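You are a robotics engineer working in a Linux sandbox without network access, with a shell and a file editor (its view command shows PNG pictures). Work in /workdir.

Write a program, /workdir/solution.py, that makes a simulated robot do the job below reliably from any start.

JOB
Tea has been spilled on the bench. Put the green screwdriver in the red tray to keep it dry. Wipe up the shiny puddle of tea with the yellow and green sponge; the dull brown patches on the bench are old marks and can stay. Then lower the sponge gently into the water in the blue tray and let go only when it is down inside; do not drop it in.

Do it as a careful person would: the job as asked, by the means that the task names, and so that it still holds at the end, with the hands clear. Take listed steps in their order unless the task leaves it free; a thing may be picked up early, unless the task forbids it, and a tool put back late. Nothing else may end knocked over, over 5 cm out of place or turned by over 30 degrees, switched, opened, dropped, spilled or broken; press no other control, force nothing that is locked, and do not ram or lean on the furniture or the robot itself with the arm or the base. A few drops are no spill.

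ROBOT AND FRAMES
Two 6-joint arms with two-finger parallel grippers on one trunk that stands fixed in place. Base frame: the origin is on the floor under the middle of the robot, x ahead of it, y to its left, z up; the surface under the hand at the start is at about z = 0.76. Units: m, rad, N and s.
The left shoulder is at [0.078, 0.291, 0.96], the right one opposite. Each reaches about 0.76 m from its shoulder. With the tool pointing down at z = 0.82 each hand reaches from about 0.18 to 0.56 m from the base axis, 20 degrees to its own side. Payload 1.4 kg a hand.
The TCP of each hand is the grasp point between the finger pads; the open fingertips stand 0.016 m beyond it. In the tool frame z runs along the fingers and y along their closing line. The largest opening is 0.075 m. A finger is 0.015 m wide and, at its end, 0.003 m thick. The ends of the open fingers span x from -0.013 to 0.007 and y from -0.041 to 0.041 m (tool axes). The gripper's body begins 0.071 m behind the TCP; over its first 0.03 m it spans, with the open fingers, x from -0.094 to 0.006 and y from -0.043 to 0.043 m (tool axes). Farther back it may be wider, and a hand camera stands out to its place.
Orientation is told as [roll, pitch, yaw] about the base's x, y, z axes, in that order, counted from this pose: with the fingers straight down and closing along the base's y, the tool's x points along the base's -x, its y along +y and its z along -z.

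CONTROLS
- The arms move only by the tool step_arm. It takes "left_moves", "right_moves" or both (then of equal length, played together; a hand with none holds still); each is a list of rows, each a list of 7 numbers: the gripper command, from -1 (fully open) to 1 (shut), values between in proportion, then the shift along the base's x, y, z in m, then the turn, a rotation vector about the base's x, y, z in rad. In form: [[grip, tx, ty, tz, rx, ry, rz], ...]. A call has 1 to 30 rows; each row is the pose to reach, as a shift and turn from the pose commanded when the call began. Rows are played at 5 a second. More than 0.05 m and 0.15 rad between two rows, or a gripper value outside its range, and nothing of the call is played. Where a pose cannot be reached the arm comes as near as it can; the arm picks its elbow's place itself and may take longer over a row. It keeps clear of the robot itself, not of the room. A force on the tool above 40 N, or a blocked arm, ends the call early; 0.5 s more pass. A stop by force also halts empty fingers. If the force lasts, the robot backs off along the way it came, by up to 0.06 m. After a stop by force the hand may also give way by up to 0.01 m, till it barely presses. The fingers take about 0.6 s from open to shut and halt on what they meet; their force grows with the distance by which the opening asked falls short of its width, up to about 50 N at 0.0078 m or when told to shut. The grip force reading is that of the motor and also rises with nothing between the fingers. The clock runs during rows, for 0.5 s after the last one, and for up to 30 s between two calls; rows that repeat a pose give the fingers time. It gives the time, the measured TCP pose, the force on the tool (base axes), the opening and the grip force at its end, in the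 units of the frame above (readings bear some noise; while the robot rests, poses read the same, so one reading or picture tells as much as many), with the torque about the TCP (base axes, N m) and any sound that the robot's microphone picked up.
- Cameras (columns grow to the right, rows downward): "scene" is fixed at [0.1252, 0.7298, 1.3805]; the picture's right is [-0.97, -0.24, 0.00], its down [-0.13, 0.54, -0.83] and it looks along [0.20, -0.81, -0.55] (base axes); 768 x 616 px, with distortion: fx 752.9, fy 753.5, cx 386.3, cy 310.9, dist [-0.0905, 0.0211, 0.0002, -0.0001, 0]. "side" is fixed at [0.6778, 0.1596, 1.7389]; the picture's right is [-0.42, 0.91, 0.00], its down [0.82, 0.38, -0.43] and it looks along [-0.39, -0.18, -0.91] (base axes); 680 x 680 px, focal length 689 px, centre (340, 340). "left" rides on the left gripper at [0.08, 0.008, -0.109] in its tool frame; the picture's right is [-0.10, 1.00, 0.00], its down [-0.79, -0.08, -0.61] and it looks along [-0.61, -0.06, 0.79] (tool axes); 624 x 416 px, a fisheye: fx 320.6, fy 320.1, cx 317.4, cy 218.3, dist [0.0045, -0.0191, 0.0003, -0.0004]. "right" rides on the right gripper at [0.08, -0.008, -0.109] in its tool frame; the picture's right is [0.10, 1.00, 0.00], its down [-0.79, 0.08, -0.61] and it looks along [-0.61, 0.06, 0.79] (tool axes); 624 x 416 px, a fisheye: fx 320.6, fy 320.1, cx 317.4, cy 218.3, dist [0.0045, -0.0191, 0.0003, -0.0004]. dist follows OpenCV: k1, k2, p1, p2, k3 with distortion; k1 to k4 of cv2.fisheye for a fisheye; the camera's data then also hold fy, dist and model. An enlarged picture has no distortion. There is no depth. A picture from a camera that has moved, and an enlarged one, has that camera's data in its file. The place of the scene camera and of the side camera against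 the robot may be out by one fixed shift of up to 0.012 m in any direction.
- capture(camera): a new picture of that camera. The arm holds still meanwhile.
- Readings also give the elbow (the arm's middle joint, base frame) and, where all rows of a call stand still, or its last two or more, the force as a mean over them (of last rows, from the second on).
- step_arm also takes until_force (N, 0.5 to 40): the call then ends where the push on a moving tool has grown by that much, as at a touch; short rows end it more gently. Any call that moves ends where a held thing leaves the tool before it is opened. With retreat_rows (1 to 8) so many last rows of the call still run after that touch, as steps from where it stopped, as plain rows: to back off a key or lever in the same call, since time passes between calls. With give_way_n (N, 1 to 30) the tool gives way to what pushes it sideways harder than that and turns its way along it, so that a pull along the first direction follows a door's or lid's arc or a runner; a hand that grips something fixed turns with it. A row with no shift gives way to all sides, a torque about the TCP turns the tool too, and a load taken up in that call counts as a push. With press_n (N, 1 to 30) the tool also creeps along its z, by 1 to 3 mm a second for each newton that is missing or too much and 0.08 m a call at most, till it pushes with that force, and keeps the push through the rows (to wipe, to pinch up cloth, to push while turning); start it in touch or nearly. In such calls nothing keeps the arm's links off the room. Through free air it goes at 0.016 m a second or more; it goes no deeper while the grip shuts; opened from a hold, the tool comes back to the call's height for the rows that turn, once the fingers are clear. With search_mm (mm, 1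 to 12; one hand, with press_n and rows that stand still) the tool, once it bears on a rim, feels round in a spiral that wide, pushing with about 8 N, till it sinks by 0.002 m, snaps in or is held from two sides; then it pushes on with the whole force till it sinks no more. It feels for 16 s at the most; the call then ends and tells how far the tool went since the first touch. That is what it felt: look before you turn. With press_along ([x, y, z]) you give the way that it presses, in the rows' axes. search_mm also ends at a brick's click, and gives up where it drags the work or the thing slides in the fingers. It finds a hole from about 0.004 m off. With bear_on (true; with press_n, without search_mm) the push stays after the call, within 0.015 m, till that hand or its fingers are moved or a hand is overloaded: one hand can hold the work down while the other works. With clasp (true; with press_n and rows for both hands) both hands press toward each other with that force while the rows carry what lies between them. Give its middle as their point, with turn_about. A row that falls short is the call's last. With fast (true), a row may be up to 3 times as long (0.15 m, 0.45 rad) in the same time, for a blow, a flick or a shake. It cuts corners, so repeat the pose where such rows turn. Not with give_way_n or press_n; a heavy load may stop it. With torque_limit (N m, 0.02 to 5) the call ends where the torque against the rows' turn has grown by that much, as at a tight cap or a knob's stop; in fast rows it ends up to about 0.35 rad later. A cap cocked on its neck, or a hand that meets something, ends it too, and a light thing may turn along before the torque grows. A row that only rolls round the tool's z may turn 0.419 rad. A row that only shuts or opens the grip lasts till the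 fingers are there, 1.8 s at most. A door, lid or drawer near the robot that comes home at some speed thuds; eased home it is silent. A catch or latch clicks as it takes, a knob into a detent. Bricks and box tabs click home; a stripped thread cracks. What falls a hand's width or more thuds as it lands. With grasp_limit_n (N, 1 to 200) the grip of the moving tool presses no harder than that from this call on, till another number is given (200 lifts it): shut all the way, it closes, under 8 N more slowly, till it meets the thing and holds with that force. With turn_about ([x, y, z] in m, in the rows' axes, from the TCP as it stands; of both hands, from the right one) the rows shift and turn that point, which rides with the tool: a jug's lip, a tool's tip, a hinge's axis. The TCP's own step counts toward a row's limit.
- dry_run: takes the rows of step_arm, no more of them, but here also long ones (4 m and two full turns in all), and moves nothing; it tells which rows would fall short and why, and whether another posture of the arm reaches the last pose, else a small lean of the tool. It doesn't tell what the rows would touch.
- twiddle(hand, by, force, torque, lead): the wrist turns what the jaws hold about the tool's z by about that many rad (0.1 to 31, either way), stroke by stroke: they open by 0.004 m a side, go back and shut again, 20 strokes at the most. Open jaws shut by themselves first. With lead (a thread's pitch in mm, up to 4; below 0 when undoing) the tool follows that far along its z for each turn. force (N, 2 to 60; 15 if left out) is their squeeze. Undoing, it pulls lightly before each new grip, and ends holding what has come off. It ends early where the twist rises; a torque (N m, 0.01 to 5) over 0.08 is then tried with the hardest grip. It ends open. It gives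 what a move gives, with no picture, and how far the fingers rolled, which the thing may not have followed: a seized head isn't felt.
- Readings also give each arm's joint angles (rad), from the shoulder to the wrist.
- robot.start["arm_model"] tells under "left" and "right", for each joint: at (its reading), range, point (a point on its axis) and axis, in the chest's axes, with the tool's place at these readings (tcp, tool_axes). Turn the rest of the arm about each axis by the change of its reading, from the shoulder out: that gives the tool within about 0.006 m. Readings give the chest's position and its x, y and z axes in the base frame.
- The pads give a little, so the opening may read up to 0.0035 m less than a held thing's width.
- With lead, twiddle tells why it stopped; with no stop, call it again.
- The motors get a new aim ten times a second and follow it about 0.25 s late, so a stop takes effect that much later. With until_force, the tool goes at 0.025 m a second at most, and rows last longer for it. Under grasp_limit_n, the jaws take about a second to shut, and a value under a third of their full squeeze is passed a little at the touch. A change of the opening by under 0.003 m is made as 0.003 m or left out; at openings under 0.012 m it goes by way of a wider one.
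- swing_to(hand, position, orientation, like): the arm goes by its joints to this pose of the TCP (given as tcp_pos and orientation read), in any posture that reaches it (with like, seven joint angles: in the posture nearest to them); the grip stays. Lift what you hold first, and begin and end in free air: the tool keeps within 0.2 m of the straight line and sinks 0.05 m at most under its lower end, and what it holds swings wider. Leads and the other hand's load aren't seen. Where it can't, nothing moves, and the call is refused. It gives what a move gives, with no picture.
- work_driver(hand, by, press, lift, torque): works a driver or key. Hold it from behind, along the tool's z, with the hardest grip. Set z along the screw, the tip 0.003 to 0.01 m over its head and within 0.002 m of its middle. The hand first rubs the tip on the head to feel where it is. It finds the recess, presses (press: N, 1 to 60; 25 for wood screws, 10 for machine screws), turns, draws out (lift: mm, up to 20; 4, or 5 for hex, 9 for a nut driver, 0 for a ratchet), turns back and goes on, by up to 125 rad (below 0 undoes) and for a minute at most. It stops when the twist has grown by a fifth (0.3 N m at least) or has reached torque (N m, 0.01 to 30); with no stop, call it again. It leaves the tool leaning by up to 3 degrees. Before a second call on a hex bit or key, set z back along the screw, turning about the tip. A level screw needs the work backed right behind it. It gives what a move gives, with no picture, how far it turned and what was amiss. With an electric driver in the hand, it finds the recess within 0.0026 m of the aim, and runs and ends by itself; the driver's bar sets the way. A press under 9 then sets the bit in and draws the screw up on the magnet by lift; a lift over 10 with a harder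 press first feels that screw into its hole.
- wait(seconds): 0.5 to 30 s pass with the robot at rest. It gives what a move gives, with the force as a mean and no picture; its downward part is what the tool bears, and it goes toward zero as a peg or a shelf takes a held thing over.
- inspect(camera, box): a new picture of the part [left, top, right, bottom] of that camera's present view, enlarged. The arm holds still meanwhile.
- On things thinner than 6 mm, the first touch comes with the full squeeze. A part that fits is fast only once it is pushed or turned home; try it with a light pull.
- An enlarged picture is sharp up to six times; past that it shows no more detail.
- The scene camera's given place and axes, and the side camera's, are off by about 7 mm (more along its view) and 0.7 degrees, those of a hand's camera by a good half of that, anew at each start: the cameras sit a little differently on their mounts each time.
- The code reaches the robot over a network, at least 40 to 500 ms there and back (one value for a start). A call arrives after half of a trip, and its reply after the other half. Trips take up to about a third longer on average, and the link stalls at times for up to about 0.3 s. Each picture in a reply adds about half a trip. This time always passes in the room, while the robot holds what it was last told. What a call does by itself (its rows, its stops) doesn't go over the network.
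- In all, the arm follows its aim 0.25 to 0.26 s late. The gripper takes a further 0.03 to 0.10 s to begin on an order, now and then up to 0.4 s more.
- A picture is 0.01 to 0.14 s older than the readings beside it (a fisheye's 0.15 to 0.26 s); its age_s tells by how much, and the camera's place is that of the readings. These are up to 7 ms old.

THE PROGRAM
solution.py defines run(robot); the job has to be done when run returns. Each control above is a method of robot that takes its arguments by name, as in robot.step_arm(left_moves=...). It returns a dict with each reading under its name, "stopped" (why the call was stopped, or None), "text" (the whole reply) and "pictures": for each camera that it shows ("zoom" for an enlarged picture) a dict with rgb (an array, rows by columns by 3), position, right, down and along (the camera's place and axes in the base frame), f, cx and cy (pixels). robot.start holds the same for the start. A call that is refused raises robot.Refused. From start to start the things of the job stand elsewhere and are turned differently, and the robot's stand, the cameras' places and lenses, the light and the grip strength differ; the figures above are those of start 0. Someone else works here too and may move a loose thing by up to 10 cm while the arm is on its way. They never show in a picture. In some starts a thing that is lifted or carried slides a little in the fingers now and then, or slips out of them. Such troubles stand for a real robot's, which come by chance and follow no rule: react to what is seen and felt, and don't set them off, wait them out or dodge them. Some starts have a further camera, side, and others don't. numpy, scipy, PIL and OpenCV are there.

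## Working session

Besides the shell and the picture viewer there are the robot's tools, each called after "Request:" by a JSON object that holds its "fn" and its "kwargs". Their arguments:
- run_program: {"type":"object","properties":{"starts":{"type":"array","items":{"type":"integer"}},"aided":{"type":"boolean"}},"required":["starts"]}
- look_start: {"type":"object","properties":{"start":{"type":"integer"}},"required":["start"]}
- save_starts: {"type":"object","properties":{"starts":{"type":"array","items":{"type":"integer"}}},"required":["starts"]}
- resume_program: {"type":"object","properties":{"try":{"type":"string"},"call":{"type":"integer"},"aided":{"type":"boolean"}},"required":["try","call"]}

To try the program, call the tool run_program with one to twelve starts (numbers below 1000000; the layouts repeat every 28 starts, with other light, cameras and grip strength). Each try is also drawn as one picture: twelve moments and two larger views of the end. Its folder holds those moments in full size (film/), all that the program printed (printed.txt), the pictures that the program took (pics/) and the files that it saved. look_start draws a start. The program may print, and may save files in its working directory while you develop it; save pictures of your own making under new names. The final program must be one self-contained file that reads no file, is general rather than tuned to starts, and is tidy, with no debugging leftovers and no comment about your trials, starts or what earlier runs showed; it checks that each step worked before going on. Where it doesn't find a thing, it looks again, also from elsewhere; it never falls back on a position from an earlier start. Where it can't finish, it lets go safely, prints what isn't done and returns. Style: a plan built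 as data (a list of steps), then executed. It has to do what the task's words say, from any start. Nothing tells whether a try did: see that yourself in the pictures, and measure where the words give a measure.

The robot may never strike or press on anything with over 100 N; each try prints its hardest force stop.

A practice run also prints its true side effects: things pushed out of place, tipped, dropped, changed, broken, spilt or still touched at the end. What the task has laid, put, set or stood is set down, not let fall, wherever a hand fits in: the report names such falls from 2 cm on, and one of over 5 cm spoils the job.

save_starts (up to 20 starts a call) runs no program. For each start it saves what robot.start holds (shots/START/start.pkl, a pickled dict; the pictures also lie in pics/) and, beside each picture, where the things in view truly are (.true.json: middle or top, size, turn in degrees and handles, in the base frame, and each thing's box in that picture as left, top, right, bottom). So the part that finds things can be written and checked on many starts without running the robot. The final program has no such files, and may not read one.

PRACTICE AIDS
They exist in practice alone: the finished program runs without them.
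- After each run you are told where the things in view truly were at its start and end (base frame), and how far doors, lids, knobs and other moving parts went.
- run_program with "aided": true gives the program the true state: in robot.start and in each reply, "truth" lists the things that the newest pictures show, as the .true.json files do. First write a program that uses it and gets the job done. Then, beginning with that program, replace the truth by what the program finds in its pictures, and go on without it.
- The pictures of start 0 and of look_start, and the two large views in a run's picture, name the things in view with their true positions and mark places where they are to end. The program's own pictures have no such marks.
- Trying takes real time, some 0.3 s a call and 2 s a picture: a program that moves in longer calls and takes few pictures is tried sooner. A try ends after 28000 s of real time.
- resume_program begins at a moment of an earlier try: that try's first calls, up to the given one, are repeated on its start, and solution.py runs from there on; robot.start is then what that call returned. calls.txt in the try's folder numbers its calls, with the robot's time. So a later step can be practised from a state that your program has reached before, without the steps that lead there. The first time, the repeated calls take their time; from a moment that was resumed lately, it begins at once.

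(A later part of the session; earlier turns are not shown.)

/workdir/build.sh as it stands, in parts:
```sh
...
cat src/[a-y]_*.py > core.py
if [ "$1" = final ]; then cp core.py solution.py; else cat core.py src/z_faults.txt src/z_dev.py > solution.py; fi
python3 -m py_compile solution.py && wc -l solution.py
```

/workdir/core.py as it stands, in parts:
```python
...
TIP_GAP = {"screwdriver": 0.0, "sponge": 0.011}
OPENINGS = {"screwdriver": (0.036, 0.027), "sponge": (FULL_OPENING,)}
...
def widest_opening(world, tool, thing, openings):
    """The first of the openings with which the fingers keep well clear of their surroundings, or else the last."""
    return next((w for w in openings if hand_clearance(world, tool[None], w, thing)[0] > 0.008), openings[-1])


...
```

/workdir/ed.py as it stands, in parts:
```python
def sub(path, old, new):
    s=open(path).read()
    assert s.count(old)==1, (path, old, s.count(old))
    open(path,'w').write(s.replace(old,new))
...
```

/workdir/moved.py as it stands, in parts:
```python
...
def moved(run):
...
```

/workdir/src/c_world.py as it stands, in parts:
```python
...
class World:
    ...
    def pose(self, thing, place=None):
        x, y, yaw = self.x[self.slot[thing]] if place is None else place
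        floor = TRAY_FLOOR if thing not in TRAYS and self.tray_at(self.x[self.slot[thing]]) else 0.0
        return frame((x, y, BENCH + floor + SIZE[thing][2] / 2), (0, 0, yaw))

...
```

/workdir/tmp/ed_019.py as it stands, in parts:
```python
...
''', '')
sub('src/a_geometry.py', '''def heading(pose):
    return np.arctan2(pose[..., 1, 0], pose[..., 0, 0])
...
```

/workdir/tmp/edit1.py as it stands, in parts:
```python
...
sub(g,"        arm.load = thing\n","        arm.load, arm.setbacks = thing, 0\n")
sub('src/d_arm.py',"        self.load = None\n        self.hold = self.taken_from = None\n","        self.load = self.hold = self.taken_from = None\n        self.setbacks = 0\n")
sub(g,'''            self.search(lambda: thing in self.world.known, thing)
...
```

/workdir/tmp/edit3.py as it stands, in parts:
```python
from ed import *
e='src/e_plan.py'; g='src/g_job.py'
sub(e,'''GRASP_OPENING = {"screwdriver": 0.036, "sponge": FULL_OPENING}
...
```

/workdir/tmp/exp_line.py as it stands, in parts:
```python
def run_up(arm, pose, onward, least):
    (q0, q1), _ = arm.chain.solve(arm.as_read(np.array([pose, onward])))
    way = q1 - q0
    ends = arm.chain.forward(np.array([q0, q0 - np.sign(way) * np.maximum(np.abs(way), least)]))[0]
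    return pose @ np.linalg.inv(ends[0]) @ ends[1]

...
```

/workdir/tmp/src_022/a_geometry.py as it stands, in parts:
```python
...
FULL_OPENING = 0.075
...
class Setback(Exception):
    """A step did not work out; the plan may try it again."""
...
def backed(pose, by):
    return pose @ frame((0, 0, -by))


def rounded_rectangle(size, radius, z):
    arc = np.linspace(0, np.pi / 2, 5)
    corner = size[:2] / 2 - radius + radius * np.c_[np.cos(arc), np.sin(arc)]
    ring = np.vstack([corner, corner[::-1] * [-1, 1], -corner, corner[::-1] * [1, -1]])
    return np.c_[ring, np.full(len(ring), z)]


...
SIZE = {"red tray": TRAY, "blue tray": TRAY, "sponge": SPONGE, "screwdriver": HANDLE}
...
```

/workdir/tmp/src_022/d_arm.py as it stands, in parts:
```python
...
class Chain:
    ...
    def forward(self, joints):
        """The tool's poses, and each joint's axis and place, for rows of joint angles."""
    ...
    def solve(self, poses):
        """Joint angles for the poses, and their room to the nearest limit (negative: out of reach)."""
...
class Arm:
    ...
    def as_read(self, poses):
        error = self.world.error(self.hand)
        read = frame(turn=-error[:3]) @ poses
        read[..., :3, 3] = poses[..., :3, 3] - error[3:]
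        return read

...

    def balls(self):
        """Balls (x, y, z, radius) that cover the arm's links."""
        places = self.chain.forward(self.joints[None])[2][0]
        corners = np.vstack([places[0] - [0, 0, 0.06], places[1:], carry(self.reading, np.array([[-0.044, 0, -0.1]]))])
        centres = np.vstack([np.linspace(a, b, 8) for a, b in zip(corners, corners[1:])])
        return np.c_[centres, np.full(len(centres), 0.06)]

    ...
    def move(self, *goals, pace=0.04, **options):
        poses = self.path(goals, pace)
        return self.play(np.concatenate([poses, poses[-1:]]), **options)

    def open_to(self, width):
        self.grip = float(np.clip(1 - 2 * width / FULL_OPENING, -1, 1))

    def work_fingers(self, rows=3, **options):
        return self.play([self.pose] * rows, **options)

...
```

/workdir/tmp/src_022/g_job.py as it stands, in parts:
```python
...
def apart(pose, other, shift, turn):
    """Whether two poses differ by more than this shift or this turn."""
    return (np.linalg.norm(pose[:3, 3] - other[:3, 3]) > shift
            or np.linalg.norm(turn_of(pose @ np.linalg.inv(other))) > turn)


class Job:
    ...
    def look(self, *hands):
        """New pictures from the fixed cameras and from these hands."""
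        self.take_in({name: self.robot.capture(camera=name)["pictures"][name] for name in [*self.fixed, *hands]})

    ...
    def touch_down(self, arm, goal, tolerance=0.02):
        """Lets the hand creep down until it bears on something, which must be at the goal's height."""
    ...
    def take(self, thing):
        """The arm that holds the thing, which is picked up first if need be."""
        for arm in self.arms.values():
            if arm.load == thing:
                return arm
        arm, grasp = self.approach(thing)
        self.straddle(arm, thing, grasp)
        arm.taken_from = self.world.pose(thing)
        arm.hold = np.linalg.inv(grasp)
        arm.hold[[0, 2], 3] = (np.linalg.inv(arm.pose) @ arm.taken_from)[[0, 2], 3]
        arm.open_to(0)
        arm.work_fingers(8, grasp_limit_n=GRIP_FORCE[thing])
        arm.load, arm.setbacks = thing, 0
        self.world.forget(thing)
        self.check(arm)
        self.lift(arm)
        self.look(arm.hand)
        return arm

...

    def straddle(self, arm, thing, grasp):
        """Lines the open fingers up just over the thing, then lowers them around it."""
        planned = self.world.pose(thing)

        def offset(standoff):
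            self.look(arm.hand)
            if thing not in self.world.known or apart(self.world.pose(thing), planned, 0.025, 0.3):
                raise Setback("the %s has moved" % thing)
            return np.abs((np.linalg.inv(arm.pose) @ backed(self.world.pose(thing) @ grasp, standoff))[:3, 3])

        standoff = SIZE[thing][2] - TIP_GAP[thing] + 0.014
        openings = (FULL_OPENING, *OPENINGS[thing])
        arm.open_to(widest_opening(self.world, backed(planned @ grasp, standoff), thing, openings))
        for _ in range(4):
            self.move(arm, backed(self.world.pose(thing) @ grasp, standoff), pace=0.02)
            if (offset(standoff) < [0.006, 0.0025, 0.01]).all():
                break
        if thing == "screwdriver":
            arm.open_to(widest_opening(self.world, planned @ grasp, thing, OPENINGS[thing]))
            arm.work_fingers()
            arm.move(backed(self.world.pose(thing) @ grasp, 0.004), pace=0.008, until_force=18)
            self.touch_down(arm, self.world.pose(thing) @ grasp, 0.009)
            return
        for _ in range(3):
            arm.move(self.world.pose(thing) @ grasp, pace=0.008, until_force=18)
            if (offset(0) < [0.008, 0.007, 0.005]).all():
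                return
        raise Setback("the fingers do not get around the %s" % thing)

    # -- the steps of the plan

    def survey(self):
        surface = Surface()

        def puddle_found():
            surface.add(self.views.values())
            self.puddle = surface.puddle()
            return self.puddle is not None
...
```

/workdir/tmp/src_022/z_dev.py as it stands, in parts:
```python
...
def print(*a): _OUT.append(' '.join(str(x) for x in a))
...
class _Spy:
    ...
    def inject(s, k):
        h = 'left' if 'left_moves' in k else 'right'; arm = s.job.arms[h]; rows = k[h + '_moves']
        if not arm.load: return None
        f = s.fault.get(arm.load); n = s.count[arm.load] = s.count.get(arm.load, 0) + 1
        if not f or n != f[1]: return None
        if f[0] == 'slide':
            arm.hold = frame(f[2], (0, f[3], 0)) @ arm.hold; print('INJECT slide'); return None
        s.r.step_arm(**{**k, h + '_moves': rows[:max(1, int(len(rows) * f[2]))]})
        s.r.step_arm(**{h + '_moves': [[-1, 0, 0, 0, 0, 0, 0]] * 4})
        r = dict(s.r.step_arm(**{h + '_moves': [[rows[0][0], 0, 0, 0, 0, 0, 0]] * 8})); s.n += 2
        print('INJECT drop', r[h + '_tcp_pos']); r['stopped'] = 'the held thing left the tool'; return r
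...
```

```bash
cd /workdir && cp tmp/src_022/c_world.py src/c_world.py && cat > /tmp/e3.py <<'E'
from ed import *
sub('src/a_geometry.py','''def rounded_rectangle(''','''def backed_up(tool, height):
    """The tool's pose drawn back along its fingers until it is so much higher."""
    return backed(tool, height / -tool[2, 2])


def rounded_rectangle(''')
sub('src/d_arm.py','''    def balls(self):''','''    def run_up(self, pose, onward):
        """A pose from which each joint comes to the first pose turning as it will on the way onward.

        The joints then lag alike on both stretches, and their friction does not throw the hand off its line.
        """
        joints, later = self.chain.solve(self.as_read(np.array([pose, onward])))[0]
        earlier = joints - np.copysign(np.maximum(np.abs(later - joints), 0.025), later - joints)
        here, there = self.chain.forward(np.array([joints, earlier]))[0]
        return pose @ np.linalg.inv(here) @ there

    def balls(self):''')
sub('src/g_job.py','''        self.straddle(arm, thing, grasp)
''','''        self.line_up(arm, thing, grasp)
        self.straddle(arm, thing, grasp)
''')
s=open('src/g_job.py').read()
a=s.index('    def straddle(self'); b=s.index('    # -- the steps of the plan')
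s=s[:a]+'''    def offset(self, arm, thing, tool, leeway):
        """Looks how far, along its own axes, the hand is from a pose by the thing, which must not have moved."""
        before = self.world.pose(thing)
        self.look(arm.hand)
        if thing not in self.world.known or apart(self.world.pose(thing), before, *leeway):
            raise Setback("the %s has moved" % thing)
        return np.abs((np.linalg.inv(arm.pose) @ self.world.pose(thing) @ tool)[:3, 3])

    def line_up(self, arm, thing, grasp):
        """Brings the open fingers just over the thing, with the same room on either side of it."""
        over = backed_up(grasp, SIZE[thing][2] - TIP_GAP[thing] + 0.013)
        openings = (FULL_OPENING, *OPENINGS[thing])
        arm.open_to(widest_opening(self.world, self.world.pose(thing) @ over, thing, openings))
        for tolerance in (0.0015, 0.0015, 0.0018, 0.0021, 0.0025):
            place = self.world.pose(thing)
            self.move(arm, arm.run_up(place @ over, place @ grasp), place @ over, pace=0.02)
            if (self.offset(arm, thing, over, (0.025, 0.3)) < [0.006, tolerance, 0.008]).all():
                return
        raise Setback("the fingers do not line up with the %s" % thing)

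    def straddle(self, arm, thing, grasp):
        """Lowers the fingers around the thing.  The sponge tips if one catches on it, so there they go by stages."""
        if thing == "screwdriver":
            tool = self.world.pose(thing) @ grasp
            arm.open_to(widest_opening(self.world, tool, thing, OPENINGS[thing]))
            arm.work_fingers()
            arm.move(backed(tool, 0.004), pace=0.008, until_force=18)
            self.touch_down(arm, tool, 0.009)
            return
        for height in (0.012, 0, 0, 0):
            arm.move(self.world.pose(thing) @ backed_up(grasp, height), pace=0.008, until_force=18)
            if (self.offset(arm, thing, grasp, (0.0025, 0.06)) < [0.008, 0.007, 0.005]).all():
                return
        raise Setback("the fingers do not get around the %s" % thing)

'''+s[b:]
open('src/g_job.py','w').write(s)
# dev fault: go down beside the line, once
sub('src/z_dev.py','''        if not arm.load: return None
''','''        if s.fault.get('catch') and s.count.get('screwdriver') and not arm.load and k.get('until_force'):
            d = arm.reading[:3, 1] * s.fault.pop('catch'); print('INJECT catch', d.round(4))
            for i, r in enumerate(rows): r[1:4] = (np.array(r[1:4]) + d * min(1, (i + 1) / 2)).tolist()
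        if not arm.load: return None
''')
E
PYTHONPATH=. python3 /tmp/e3.py && cat mkfaults.py && python3 mkfaults.py "{155:{'catch':0.005},71:{'catch':-0.006},29:{'catch':0.006},54:{'catch':-0.005,'noside':1},65:{'catch':0.007,'noside':1},33:{'catch':0.009}}" && ./build.sh
```

```text
"""usage: mkfaults.py "{start: {...}}"  -> src/z_faults.txt, read by build.sh into the dev build"""
import sys,pickle
spec=eval(sys.argv[1]); out={}
for n,f in spec.items():
    s=pickle.load(open(f'shots/{n}/start.pkl','rb')); out[tuple(s['left_tcp_pos'][:2]+s['right_tcp_pos'][:2])]=f
open('src/z_faults.txt','w').write('_FAULTS = '+repr(out)+'\n')
1473 solution.py
```

Request:
{"fn": "run_program", "kwargs": {"starts": [155,71,29,54,65,33], "aided": true}}

```text
start 155: the program ran to its end; ended at 209 s after 128 calls; force stops 0; side effects: none; picture: runs/027_start155/film.png
truly, at the start (base frame, m): terminal screwdriver middle [0.254, -0.217, 0.768], turned -151.0 degrees; tray reject top [0.558, -0.001, 0.763], turned 3.0 degrees; sponge middle [0.342, 0.237, 0.776]; TO TEST tray middle [0.543, 0.224, 0.78], turned -91.0 degrees; lead plug middle [0.328, -0.131, 0.764], turned to 0.0 degrees (shut 0.0, open 75.0); lead cable middle [0.341, -0.182, 0.763], turned to -0.0 degrees (shut 0.0, open 75.0); output lead middle [0.358, -0.217, 0.763], turned -141.0 degrees; rubber band middle [0.371, -0.229, 0.761], turned -90.0 degrees; wire offcut middle [0.341, -0.276, 0.761], turned -90.0 degrees; crimping pliers middle [0.467, -0.17, 0.766], turned 12.0 degrees; wire offcut middle [0.352, -0.276, 0.761], turned -90.0 degrees; wire offcut middle [0.329, -0.291, 0.761], turned -90.0 degrees; crimping pliers handle middle [0.471, -0.198, 0.766], turned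 to 0.0 degrees (shut 0.0, open 32.0); wire offcut middle [0.317, -0.312, 0.761], turned -90.0 degrees; lead plug middle [0.365, -0.3, 0.764], turned to -0.1 degrees (shut 0.0, open 75.0); lead plug middle [0.351, -0.337, 0.764], turned to -0.1 degrees (shut 0.0, open 75.0)
truly, at the end (base frame, m): terminal screwdriver middle [0.598, 0.006, 0.772], turned -41.0 degrees; tray reject top [0.561, 0.0, 0.763], turned 3.0 degrees; sponge middle [0.547, 0.238, 0.78]; TO TEST tray middle [0.543, 0.224, 0.78], turned -91.0 degrees; wire offcut middle [0.31, -0.355, 0.761], turned -90.0 degrees; wire offcut middle [0.317, -0.312, 0.761], turned -90.0 degrees; lead plug middle [0.351, -0.337, 0.764], turned to -0.1 degrees (shut 0.0, open 75.0); wire offcut middle [0.329, -0.291, 0.761], turned -90.0 degrees; lead plug middle [0.365, -0.3, 0.764], turned to -0.1 degrees (shut 0.0, open 75.0); wire offcut middle [0.341, -0.276, 0.761], turned -90.0 degrees; lead cable middle [0.378, -0.352, 0.763], turned to -0.1 degrees (shut 0.0, open 75.0); wire offcut middle [0.352, -0.276, 0.761], turned -90.0 degrees; lead cable middle [0.373, -0.385, 0.763], turned to -0.1 degrees (shut 0.0, open 75.0); output lead middle [0.399, -0.347, 0.762], turned -10.0 degrees; output lead middle [0.391, -0.389, 0.762], turned -153.0 degrees; wired led driver middle [0.336, -0.456, 0.77], turned 16.0 degrees
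truly, parts that move: lead plug turns from 0 (shut) to 75 (open) degrees: 0 at the start, 0 to 0 on the way, 0 at the end; lead cable turns from 0 (shut) to 75 (open) degrees: -0 at the start, -0 to -0 on the way, -0 at the end; crimping pliers handle turns from 0 (shut) to 32 (open) degrees: 0 at the start, 0 to 0 on the way, 0 at the end; lead plug turns from 0 (shut) to 75 (open) degrees: -0.1 at the start, -0.1 to -0.1 on the way, -0.1 at the end; lead plug turns from 0 (shut) to 75 (open) degrees: -0.1 at the start, -0.1 to -0.1 on the way, -0.1 at the end; lead cable turns from 0 (shut) to 75 (open) degrees: -0.1 at the start, -0.1 to -0.1 on the way, -0.1 at the end; lead cable turns from 0 (shut) to 75 (open) degrees: -0.1 at the start, -0.1 to -0.1 on the way, -0.1 at the end; lead cable turns from 0 (shut) to 75 (open) degrees: -0 at the start, -0 to -0 on the way, -0 at the end
INJECT catch [-0.0049  0.0012  0.    ] t [207.0]

start 71: the program ran to its end; ended at 219 s after 132 calls; force stops 0; side effects: none; picture: runs/027_start71/film.png
truly, at the start (base frame, m): terminal screwdriver middle [0.254, -0.217, 0.768], turned -151.0 degrees; tray reject top [0.558, -0.001, 0.763], turned 3.0 degrees; sponge middle [0.342, 0.237, 0.776]; TO TEST tray middle [0.543, 0.224, 0.78], turned -91.0 degrees; lead plug middle [0.328, -0.131, 0.764], turned to 0.0 degrees (shut 0.0, open 75.0); lead cable middle [0.341, -0.182, 0.763], turned to -0.0 degrees (shut 0.0, open 75.0); output lead middle [0.358, -0.217, 0.763], turned -141.0 degrees; rubber band middle [0.371, -0.229, 0.761], turned -90.0 degrees; crimping pliers middle [0.467, -0.17, 0.766], turned 12.0 degrees; wire offcut middle [0.34, -0.277, 0.761], turned -90.0 degrees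; wire offcut middle [0.352, -0.276, 0.761], turned -90.0 degrees; wire offcut middle [0.329, -0.291, 0.761], turned -90.0 degrees; crimping pliers handle middle [0.471, -0.198, 0.766], turned to 0.0 degrees (shut 0.0, open 32.0); wire offcut middle [0.317, -0.312, 0.761], turned -90.0 degrees; lead plug middle [0.365, -0.301, 0.764], turned to -0.1 degrees (shut 0.0, open 75.0); lead plug middle [0.351, -0.337, 0.764], turned to -0.1 degrees (shut 0.0, open 75.0)
truly, at the end (base frame, m): terminal screwdriver middle [0.592, -0.005, 0.772], turned -41.0 degrees; tray reject top [0.562, 0.0, 0.763], turned 3.0 degrees; sponge middle [0.55, 0.237, 0.78]; TO TEST tray middle [0.543, 0.224, 0.78], turned -91.0 degrees; wire offcut middle [0.31, -0.356, 0.761], turned -90.0 degrees; wire offcut middle [0.317, -0.312, 0.761], turned -90.0 degrees; lead plug middle [0.351, -0.337, 0.764], turned to -0.1 degrees (shut 0.0, open 75.0); wire offcut middle [0.329, -0.291, 0.761], turned -90.0 degrees; lead plug middle [0.365, -0.301, 0.764], turned to -0.1 degrees (shut 0.0, open 75.0); wire offcut middle [0.34, -0.277, 0.761], turned -90.0 degrees; lead cable middle [0.378, -0.352, 0.763], turned to -0.1 degrees (shut 0.0, open 75.0); wire offcut middle [0.352, -0.276, 0.761], turned -90.0 degrees; lead cable middle [0.373, -0.385, 0.763], turned to -0.1 degrees (shut 0.0, open 75.0); output lead middle [0.399, -0.347, 0.762], turned -10.0 degrees; output lead middle [0.391, -0.389, 0.762], turned -153.0 degrees; wired led driver middle [0.336, -0.456, 0.77], turned 16.0 degrees
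truly, parts that move: lead plug turns from 0 (shut) to 75 (open) degrees: 0 at the start, 0 to 0 on the way, 0 at the end; lead cable turns from 0 (shut) to 75 (open) degrees: -0 at the start, -0 to -0 on the way, -0 at the end; crimping pliers handle turns from 0 (shut) to 32 (open) degrees: 0 at the start, 0 to 0 on the way, 0 at the end; lead plug turns from 0 (shut) to 75 (open) degrees: -0.1 at the start, -0.1 to -0.1 on the way, -0.1 at the end; lead plug turns from 0 (shut) to 75 (open) degrees: -0.1 at the start, -0.1 to -0.1 on the way, -0.1 at the end; lead cable turns from 0 (shut) to 75 (open) degrees: -0.1 at the start, -0.1 to -0.1 on the way, -0.1 at the end; lead cable turns from 0 (shut) to 75 (open) degrees: -0.1 at the start, -0.1 to -0.1 on the way, -0.1 at the end; lead plug turns from 0 (shut) to 75 (open) degrees: -0 at the start, -0 to -0 on the way, -0 at the end
INJECT catch [ 0.0058 -0.0014 -0.0001] t [216.3]

start 29: the program ran to its end; ended at 166 s after 132 calls; force stops 0; side effects: none; picture: runs/027_start29/film.png
truly, at the start (base frame, m): terminal screwdriver middle [0.311, -0.23, 0.768], turned 78.0 degrees; tray reject top [0.617, -0.061, 0.763], turned -177.0 degrees; sponge middle [0.432, 0.088, 0.776]; TO TEST tray middle [0.604, 0.133, 0.78], turned -14.0 degrees; lead plug middle [0.378, -0.181, 0.764], turned to 0.0 degrees (shut 0.0, open 75.0); lead cable middle [0.391, -0.232, 0.763], turned to -0.0 degrees (shut 0.0, open 75.0); output lead middle [0.408, -0.267, 0.763], turned -141.0 degrees; rubber band middle [0.421, -0.279, 0.761], turned -90.0 degrees; wire offcut middle [0.39, -0.327, 0.761], turned -90.0 degrees; wire offcut middle [0.402, -0.326, 0.761], turned -90.0 degrees; wire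 offcut middle [0.379, -0.341, 0.761], turned -90.0 degrees; crimping pliers middle [0.517, -0.22, 0.766], turned 12.0 degrees; wire offcut middle [0.367, -0.362, 0.761], turned -90.0 degrees; lead plug middle [0.415, -0.351, 0.764], turned to -0.1 degrees (shut 0.0, open 75.0); crimping pliers handle middle [0.521, -0.248, 0.766], turned to 0.0 degrees (shut 0.0, open 32.0); lead plug middle [0.401, -0.387, 0.764], turned to -0.1 degrees (shut 0.0, open 75.0)
truly, at the end (base frame, m): terminal screwdriver middle [0.647, -0.039, 0.772], turned 3.0 degrees; tray reject top [0.623, -0.062, 0.763], turned -177.0 degrees; sponge middle [0.603, 0.135, 0.78]; TO TEST tray middle [0.604, 0.133, 0.78], turned -14.0 degrees; wire offcut middle [0.367, -0.362, 0.761], turned -90.0 degrees; wire offcut middle [0.379, -0.341, 0.761], turned -90.0 degrees; wire offcut middle [0.39, -0.327, 0.761], turned -90.0 degrees; wire offcut middle [0.36, -0.406, 0.761], turned -90.0 degrees; wire offcut middle [0.402, -0.326, 0.761], turned -90.0 degrees; lead plug middle [0.401, -0.387, 0.764], turned to -0.1 degrees (shut 0.0, open 75.0); lead plug middle [0.415, -0.351, 0.764], turned to -0.1 degrees (shut 0.0, open 75.0); output lead middle [0.408, -0.267, 0.763], turned -141.0 degrees; lead cable middle [0.391, -0.232, 0.763], turned to -0.0 degrees (shut 0.0, open 75.0); rubber band middle [0.421, -0.279, 0.761], turned -90.0 degrees; lead cable middle [0.428, -0.402, 0.763], turned to -0.1 degrees (shut 0.0, open 75.0); lead cable middle [0.423, -0.435, 0.763], turned to -0.1 degrees (shut 0.0, open 75.0)
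truly, parts that move: lead plug turns from 0 (shut) to 75 (open) degrees: 0 at the start, 0 to 0 on the way, 0 at the end; lead cable turns from 0 (shut) to 75 (open) degrees: -0 at the start, -0 to -0 on the way, -0 at the end; lead plug turns from 0 (shut) to 75 (open) degrees: -0.1 at the start, -0.1 to -0.1 on the way, -0.1 at the end; crimping pliers handle turns from 0 (shut) to 32 (open) degrees: 0 at the start, 0 to 0 on the way, 0 at the end; lead plug turns from 0 (shut) to 75 (open) degrees: -0.1 at the start, -0.1 to -0.1 on the way, -0.1 at the end; lead cable turns from 0 (shut) to 75 (open) degrees: -0 at the start, -0 to -0 on the way, -0 at the end; lead cable turns from 0 (shut) to 75 (open) degrees: -0.1 at the start, -0.1 to -0.1 on the way, -0.1 at the end; lead cable turns from 0 (shut) to 75 (open) degrees: -0.1 at the start, -0.1 to -0.1 on the way, -0.1 at the end
INJECT catch [ 0.0059 -0.0008 -0.0004] t [165.2]

start 54: the program ran to its end; ended at 146 s after 106 calls; force stops 0; side effects: none; picture: runs/027_start54/film.png
truly, at the start (base frame, m): terminal screwdriver middle [0.295, -0.276, 0.768], turned -53.0 degrees; tray reject top [0.59, -0.06, 0.763], turned 0.0 degrees; sponge middle [0.386, 0.195, 0.776]; TO TEST tray middle [0.622, 0.157, 0.78], turned 7.0 degrees; lead plug middle [0.378, -0.181, 0.764], turned to 0.0 degrees (shut 0.0, open 75.0); lead cable middle [0.391, -0.232, 0.763], turned to -0.0 degrees (shut 0.0, open 75.0); output lead middle [0.408, -0.267, 0.763], turned -141.0 degrees; rubber band middle [0.421, -0.279, 0.761], turned -90.0 degrees; wire offcut middle [0.39, -0.327, 0.761], turned -90.0 degrees; wire offcut middle [0.402, -0.326, 0.761], turned -90.0 degrees; wire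 offcut middle [0.379, -0.341, 0.761], turned -90.0 degrees; crimping pliers middle [0.517, -0.22, 0.766], turned 12.0 degrees; wire offcut middle [0.367, -0.362, 0.761], turned -90.0 degrees; crimping pliers handle middle [0.521, -0.248, 0.766], turned to 0.0 degrees (shut 0.0, open 32.0); lead plug middle [0.415, -0.351, 0.764], turned to -0.1 degrees (shut 0.0, open 75.0); REJECT tray middle [0.59, -0.06, 0.78], turned 0.0 degrees
truly, at the end (base frame, m): terminal screwdriver middle [0.609, -0.046, 0.772], turned -14.0 degrees; tray reject top [0.592, -0.061, 0.763], turned 0.0 degrees; sponge middle [0.619, 0.155, 0.78]; TO TEST tray middle [0.622, 0.157, 0.78], turned 7.0 degrees; wire offcut middle [0.367, -0.362, 0.761], turned -90.0 degrees; wire offcut middle [0.379, -0.341, 0.761], turned -90.0 degrees; wire offcut middle [0.39, -0.327, 0.761], turned -90.0 degrees; wire offcut middle [0.36, -0.406, 0.761], turned -90.0 degrees; wire offcut middle [0.402, -0.326, 0.761], turned -90.0 degrees; lead plug middle [0.401, -0.387, 0.764], turned to -0.1 degrees (shut 0.0, open 75.0); lead plug middle [0.415, -0.351, 0.764], turned to -0.1 degrees (shut 0.0, open 75.0); output lead middle [0.408, -0.267, 0.763], turned -141.0 degrees; lead cable middle [0.391, -0.232, 0.763], turned to -0.0 degrees (shut 0.0, open 75.0); rubber band middle [0.421, -0.279, 0.761], turned -90.0 degrees; lead cable middle [0.428, -0.402, 0.763], turned to -0.1 degrees (shut 0.0, open 75.0); lead plug middle [0.378, -0.181, 0.764], turned to 0.0 degrees (shut 0.0, open 75.0)
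truly, parts that move: lead plug turns from 0 (shut) to 75 (open) degrees: 0 at the start, 0 to 0 on the way, 0 at the end; lead cable turns from 0 (shut) to 75 (open) degrees: -0 at the start, -0 to -0 on the way, -0 at the end; crimping pliers handle turns from 0 (shut) to 32 (open) degrees: 0 at the start, 0 to 0 on the way, 0 at the end; lead plug turns from 0 (shut) to 75 (open) degrees: -0.1 at the start, -0.1 to -0.1 on the way, -0.1 at the end; lead plug turns from 0 (shut) to 75 (open) degrees: -0.1 at the start, -0.1 to -0.1 on the way, -0.1 at the end; lead cable turns from 0 (shut) to 75 (open) degrees: -0 at the start, -0 to -0 on the way, -0 at the end; lead cable turns from 0 (shut) to 75 (open) degrees: -0.1 at the start, -0.1 to -0.1 on the way, -0.1 at the end; flat nose pliers handle turns from 0 (shut) to 32 (open) degrees: -0 at the start, -0 to -0 on the way, -0 at the end
INJECT catch [ 0.0008 -0.0049  0.    ] t [145.8]

start 65: the program ran to its end; ended at 563 s after 386 calls; force stops 0; side effects: none; picture: runs/027_start65/film.png
truly, at the start (base frame, m): terminal screwdriver middle [0.312, -0.235, 0.768], turned 90.0 degrees; tray reject top [0.64, -0.01, 0.763], turned 0.0 degrees; sponge middle [0.393, 0.234, 0.776]; TO TEST tray middle [0.706, 0.192, 0.78], turned 162.0 degrees; lead plug middle [0.428, -0.131, 0.764], turned to 0.0 degrees (shut 0.0, open 75.0); lead cable middle [0.441, -0.182, 0.763], turned to -0.0 degrees (shut 0.0, open 75.0); output lead middle [0.458, -0.217, 0.763], turned -141.0 degrees; rubber band middle [0.471, -0.229, 0.761], turned -90.0 degrees; wire offcut middle [0.44, -0.277, 0.761], turned -90.0 degrees; wire offcut middle [0.429, -0.291, 0.761], turned -90.0 degrees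; wire offcut middle [0.452, -0.276, 0.761], turned -90.0 degrees; wire offcut middle [0.417, -0.312, 0.761], turned -90.0 degrees; lead plug middle [0.465, -0.301, 0.764], turned to -0.1 degrees (shut 0.0, open 75.0); wire offcut middle [0.41, -0.356, 0.761], turned -90.0 degrees; lead plug middle [0.451, -0.337, 0.764], turned to -0.1 degrees (shut 0.0, open 75.0); crimping pliers middle [0.567, -0.17, 0.766], turned 12.0 degrees
truly, at the end (base frame, m): terminal screwdriver middle [0.668, 0.003, 0.772], turned 4.0 degrees; tray reject top [0.64, -0.01, 0.763], turned 0.0 degrees; sponge middle [0.719, 0.177, 0.796]; TO TEST tray middle [0.706, 0.192, 0.78], turned 162.0 degrees; wire offcut middle [0.41, -0.356, 0.761], turned -90.0 degrees; wire offcut middle [0.417, -0.312, 0.761], turned -90.0 degrees; wire offcut middle [0.429, -0.291, 0.761], turned -90.0 degrees; wired led driver middle [0.334, -0.499, 0.77], turned 15.0 degrees; lead plug middle [0.451, -0.337, 0.764], turned to -0.1 degrees (shut 0.0, open 75.0); wired led driver middle [0.369, -0.488, 0.77], turned 16.0 degrees; wire offcut middle [0.44, -0.277, 0.761], turned -90.0 degrees; wired led driver middle [0.405, -0.477, 0.77], turned 16.0 degrees; terminal release button middle [0.332, -0.523, 0.779], slid to -0.0 (shut 0.0, open 0.002); wire offcut middle [0.452, -0.276, 0.761], turned -90.0 degrees; terminal release button middle [0.368, -0.513, 0.779], slid to -0.0 (shut 0.0, open 0.002); lead plug middle [0.465, -0.301, 0.764], turned to -0.1 degrees (shut 0.0, open 75.0)
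truly, parts that move: lead plug turns from 0 (shut) to 75 (open) degrees: 0 at the start, 0 to 0 on the way, 0 at the end; lead cable turns from 0 (shut) to 75 (open) degrees: -0 at the start, -0.1 to -0 on the way, -0.1 at the end; lead plug turns from 0 (shut) to 75 (open) degrees: -0.1 at the start, -0.1 to -0.1 on the way, -0.1 at the end; lead plug turns from 0 (shut) to 75 (open) degrees: -0.1 at the start, -0.1 to -0.1 on the way, -0.1 at the end; terminal release button slides from 0 (shut) to 2 (open) mm: -0 at the start, -0 to -0 on the way, -0 at the end; lead cable turns from 0 (shut) to 75 (open) degrees: -0.1 at the start, -0.1 to -0.1 on the way, -0.1 at the end; lead cable turns from 0 (shut) to 75 (open) degrees: -0.1 at the start, -0.1 to -0.1 on the way, -0.1 at the end; lead cable turns from 0 (shut) to 75 (open) degrees: -0 at the start, -0 to -0 on the way, -0 at the end
INJECT catch [-0.004   0.0058 -0.0001] / Setback: the sponge has moved / Setback: cannot see the sponge / Setback: cannot see the sponge / Setback: cannot see the sponge / Setback: cannot see the sponge / Setback: cannot see the sponge / Setback: cannot see the sponge / Not done: lower the sponge into the water in the blue tray / Not done: draw the hands clear and check the trays t [560.8]

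start 33: the program ran to its end; ended at 189 s after 136 calls; force stops 0; side effects: none; picture: runs/027_start33/film.png
truly, at the start (base frame, m): terminal screwdriver middle [0.257, -0.089, 0.768], turned -122.0 degrees; tray reject top [0.54, 0.04, 0.763], turned 0.0 degrees; sponge middle [0.32, 0.165, 0.776]; TO TEST tray middle [0.549, 0.259, 0.78], turned 98.0 degrees; lead plug middle [0.328, -0.081, 0.764], turned to 0.0 degrees (shut 0.0, open 75.0); lead cable middle [0.341, -0.132, 0.763], turned to -0.0 degrees (shut 0.0, open 75.0); output lead middle [0.358, -0.167, 0.763], turned -141.0 degrees; rubber band middle [0.371, -0.179, 0.761], turned -90.0 degrees; wire offcut middle [0.34, -0.227, 0.761], turned -90.0 degrees; crimping pliers middle [0.467, -0.12, 0.766], turned 12.0 degrees; wire offcut middle [0.352, -0.226, 0.761], turned -90.0 degrees; wire offcut middle [0.329, -0.241, 0.761], turned -90.0 degrees; crimping pliers handle middle [0.471, -0.148, 0.766], turned to 0.0 degrees (shut 0.0, open 32.0); wire offcut middle [0.317, -0.262, 0.761], turned -90.0 degrees; lead plug middle [0.365, -0.251, 0.764], turned to -0.1 degrees (shut 0.0, open 75.0); lead plug middle [0.351, -0.287, 0.764], turned to -0.1 degrees (shut 0.0, open 75.0)
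truly, at the end (base frame, m): terminal screwdriver middle [0.563, 0.035, 0.772], turned 0.0 degrees; tray reject top [0.54, 0.044, 0.763], turned 0.0 degrees; sponge middle [0.553, 0.263, 0.78]; TO TEST tray middle [0.549, 0.259, 0.78], turned 98.0 degrees; wire offcut middle [0.31, -0.306, 0.761], turned -90.0 degrees; lead plug middle [0.351, -0.287, 0.764], turned to -0.1 degrees (shut 0.0, open 75.0); wired led driver middle [0.336, -0.406, 0.77], turned 16.0 degrees; wire offcut middle [0.317, -0.262, 0.761], turned -90.0 degrees; terminal release button middle [0.335, -0.431, 0.779], slid to -0.0 (shut 0.0, open 0.002); lead cable middle [0.373, -0.335, 0.763], turned to -0.1 degrees (shut 0.0, open 75.0); wired led driver middle [0.305, -0.427, 0.77], turned 16.0 degrees; lead plug middle [0.375, -0.37, 0.764], turned to -0.0 degrees (shut 0.0, open 75.0); lead cable middle [0.378, -0.302, 0.763], turned to -0.1 degrees (shut 0.0, open 75.0); terminal release button middle [0.304, -0.452, 0.779], slid to -0.0 (shut 0.0, open 0.002); wired led driver middle [0.269, -0.438, 0.77], turned 16.0 degrees; output lead middle [0.391, -0.339, 0.762], turned -153.0 degrees
truly, parts that move: lead plug turns from 0 (shut) to 75 (open) degrees: 0 at the start, 0 to 0 on the way, 0 at the end; lead cable turns from 0 (shut) to 75 (open) degrees: -0 at the start, -0.1 to -0 on the way, -0 at the end; crimping pliers handle turns from 0 (shut) to 32 (open) degrees: 0 at the start, 0 to 0 on the way, 0 at the end; lead plug turns from 0 (shut) to 75 (open) degrees: -0.1 at the start, -0.1 to -0.1 on the way, -0.1 at the end; lead plug turns from 0 (shut) to 75 (open) degrees: -0.1 at the start, -0.1 to -0.1 on the way, -0.1 at the end; terminal release button slides from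 0 (shut) to 2 (open) mm: -0 at the start, -0 to -0 on the way, -0 at the end; lead cable turns from 0 (shut) to 75 (open) degrees: -0.1 at the start, -0.1 to -0.1 on the way, -0.1 at the end; lead plug turns from 0 (shut) to 75 (open) degrees: -0 at the start, -0 to -0 on the way, -0 at the end
INJECT catch [ 0.0088  0.0018 -0.0004] t [187.6]
```

```bash
cd /workdir && wc -l solution.py && for s in 155 71 29 54 65 33; do echo == $s; awk '/INJECT catch/{f=1} f{print; n++} n>=9{exit}' runs/027_start$s/dev.txt | sed -E "s/red:[^|]*\| //; s/blu:[^|]*\| //; s/scr:[^|]*\| //; s/\| [lr]E [^|]*//; s/F\[[^]]*\]//" | cut -c1-170; done
```

```text
1473 solution.py
== 155
INJECT catch [-0.0049  0.0012  0.    ]
   #67 t98.4 l x5 {'until_force': 18} p[0.3346, 0.226, 0.7973]  w0.0749 g0.1  
  look #70 spo:sSl e0,11,1 
   #71 t102.7 l x4 {'until_force': 18} p[0.3406, 0.2298, 0.7832]  w0.0749 g0.1  
  look #74 spo:sSl e0,11,0 
   #75 t108.9 l x8 {'grasp_limit_n': 7} p[0.3398, 0.232, 0.7812]  w0.0538 g4.2  
   #76 t111.5 l x9  p[0.3363, 0.234, 0.8639]  w0.0538 g4.6  
  look #79 lE [-0.3 -0.5 -1.4] [-1.  5.  5.] | held est [0.338 0.251 0.857] tilt [1. 1.] true [0.337, 0.239, 0.858] 0.875 
   #80 t117.9 l x13  p[0.3689, 0.1143, 0.8697]  w0.0538 g4.4  
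== 71
INJECT catch [ 0.0058 -0.0014 -0.0001]
   #71 t106.2 l x6 {'until_force': 18} p[0.345, 0.2259, 0.7963]  w0.0751 g0.0  
  look #74 spo:sSl e-3,11,1 
   #75 t110.8 l x4 {'until_force': 18} p[0.3432, 0.2322, 0.785]  w0.0751 g0.1  
  look #78 spo:sSl e-2,11,0 
   #79 t117.1 l x8 {'grasp_limit_n': 7} p[0.3433, 0.2329, 0.7847]  w0.0507 g4.5  
   #80 t119.6 l x8  p[0.3391, 0.2347, 0.8645]  w0.0507 g4.6  
  look #83 lE [-0.4 -0.6 -1. ] [-4.  3.  9.] | held est [0.338 0.249 0.857] tilt [0. 1.] true [0.34, 0.239, 0.854] 0.871 
   #84 t126.2 l x13  p[0.3685, 0.1216, 0.8704]  w0.0507 g4.6  
== 29
INJECT catch [ 0.0059 -0.0008 -0.0004]
   #74 t79.8 l x6 {'until_force': 18} p[0.4385, 0.1126, 0.7947]  w0.075 g0.1  
  look #77 spo:sSl e3,5,1 
   #78 t82.8 l x4 {'until_force': 18} p[0.4337, 0.1054, 0.7853]  w0.075 g0.1  
  look #81 spo:sS e3,4,0 
   #82 t87.7 l x8 {'grasp_limit_n': 7} p[0.4324, 0.1058, 0.7822]  w0.054 g4.6  
   #83 t90.1 l x9  p[0.4304, 0.1055, 0.8619]  w0.0507 g4.4  
  look #86 lE [ 0.1 -3.9 -2. ] [6. 5. 3.] | held est [0.433 0.092 0.852] tilt [1. 1.] true [0.43, 0.087, 0.853] 0.87 
   #87 t94.3 l x9  p[0.445, -0.0672, 0.8825]  w0.0507 g5.2  
== 54
INJECT catch [ 0.0008 -0.0049  0.    ]
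   #56 t67.1 l x6 {'until_force': 18} p[0.3648, 0.1844, 0.8002]  w0.075 g0.0  
  look #58 spo:s e-1,5,0 
   #59 t69.5 l x4 {'until_force': 18} p[0.3731, 0.1905, 0.7904]  w0.075 g0.0  
  look #61 spo:s e-1,5,0 
   #62 t73.9 l x8 {'grasp_limit_n': 7} p[0.374, 0.1901, 0.7905]  w0.0512 g4.0  
   #63 t76.1 l x8  p[0.3715, 0.1906, 0.8674]  w0.048 g4.5  
  look #65 lE [ 0.9 -0.2 -1.7] [-5.  6. -2.] | held est [0.382 0.199 0.85 ] tilt [-2.  1.] true [0.384, 0.196, 0.85] 0.868 
   #66 t79.8 l x10  p[0.3398, -0.0013, 0.8828]  w0.048 g4.5  
== 65
INJECT catch [-0.004   0.0058 -0.0001]
   #63 t94.4 l x6 {'until_force': 18} p[0.3669, 0.22, 0.7989]  w0.075 g0.0  
  look #65 spo:s e-5,3,-1 
   #66 t98.0 l x5 {'until_force': 18} p[0.3736, 0.2262, 0.7838]  w0.075 g0.0  
  look #68 spo:s e3,-3,7 
Setback: the sponge has moved
   #69 t101.4 l x4  p[0.3738, 0.2263, 0.7839]  w0.075 g0.1  
   #70 t104.7 l x12  p[0.3623, 0.2107, 0.8869]  w0.075 g0.1  
   #71 t108.1 l x13  p[0.2937, 0.3416, 0.9742]  w0.075 g0.0  
== 33
INJECT catch [ 0.0088  0.0018 -0.0004]
   #75 t92.4 l x5 {'until_force': 18} p[0.3219, 0.1811, 0.7939]  w0.0749 g0.1  
  look #78 spo:sl e-1,1,-0 
   #79 t96.0 l x4 {'until_force': 18} p[0.3233, 0.1712, 0.785]  w0.0749 g0.1  
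  look #82 spo:sl e-1,2,0 
   #83 t101.5 l x8 {'grasp_limit_n': 7} p[0.3228, 0.1709, 0.7842]  w0.0528 g4.2  
   #84 t103.9 l x8  p[0.3179, 0.1736, 0.863]  w0.0498 g4.7  
  look #87 lE [ 0.3 -2.4  1.8] [-4.  5.  7.] | held est [0.316 0.169 0.854] tilt [0. 0.] true [0.319, 0.167, 0.853] 0.87 
   #88 t109.4 l x13  p[0.3286, 0.1062, 0.8739]  w0.0498 g5.4  
```

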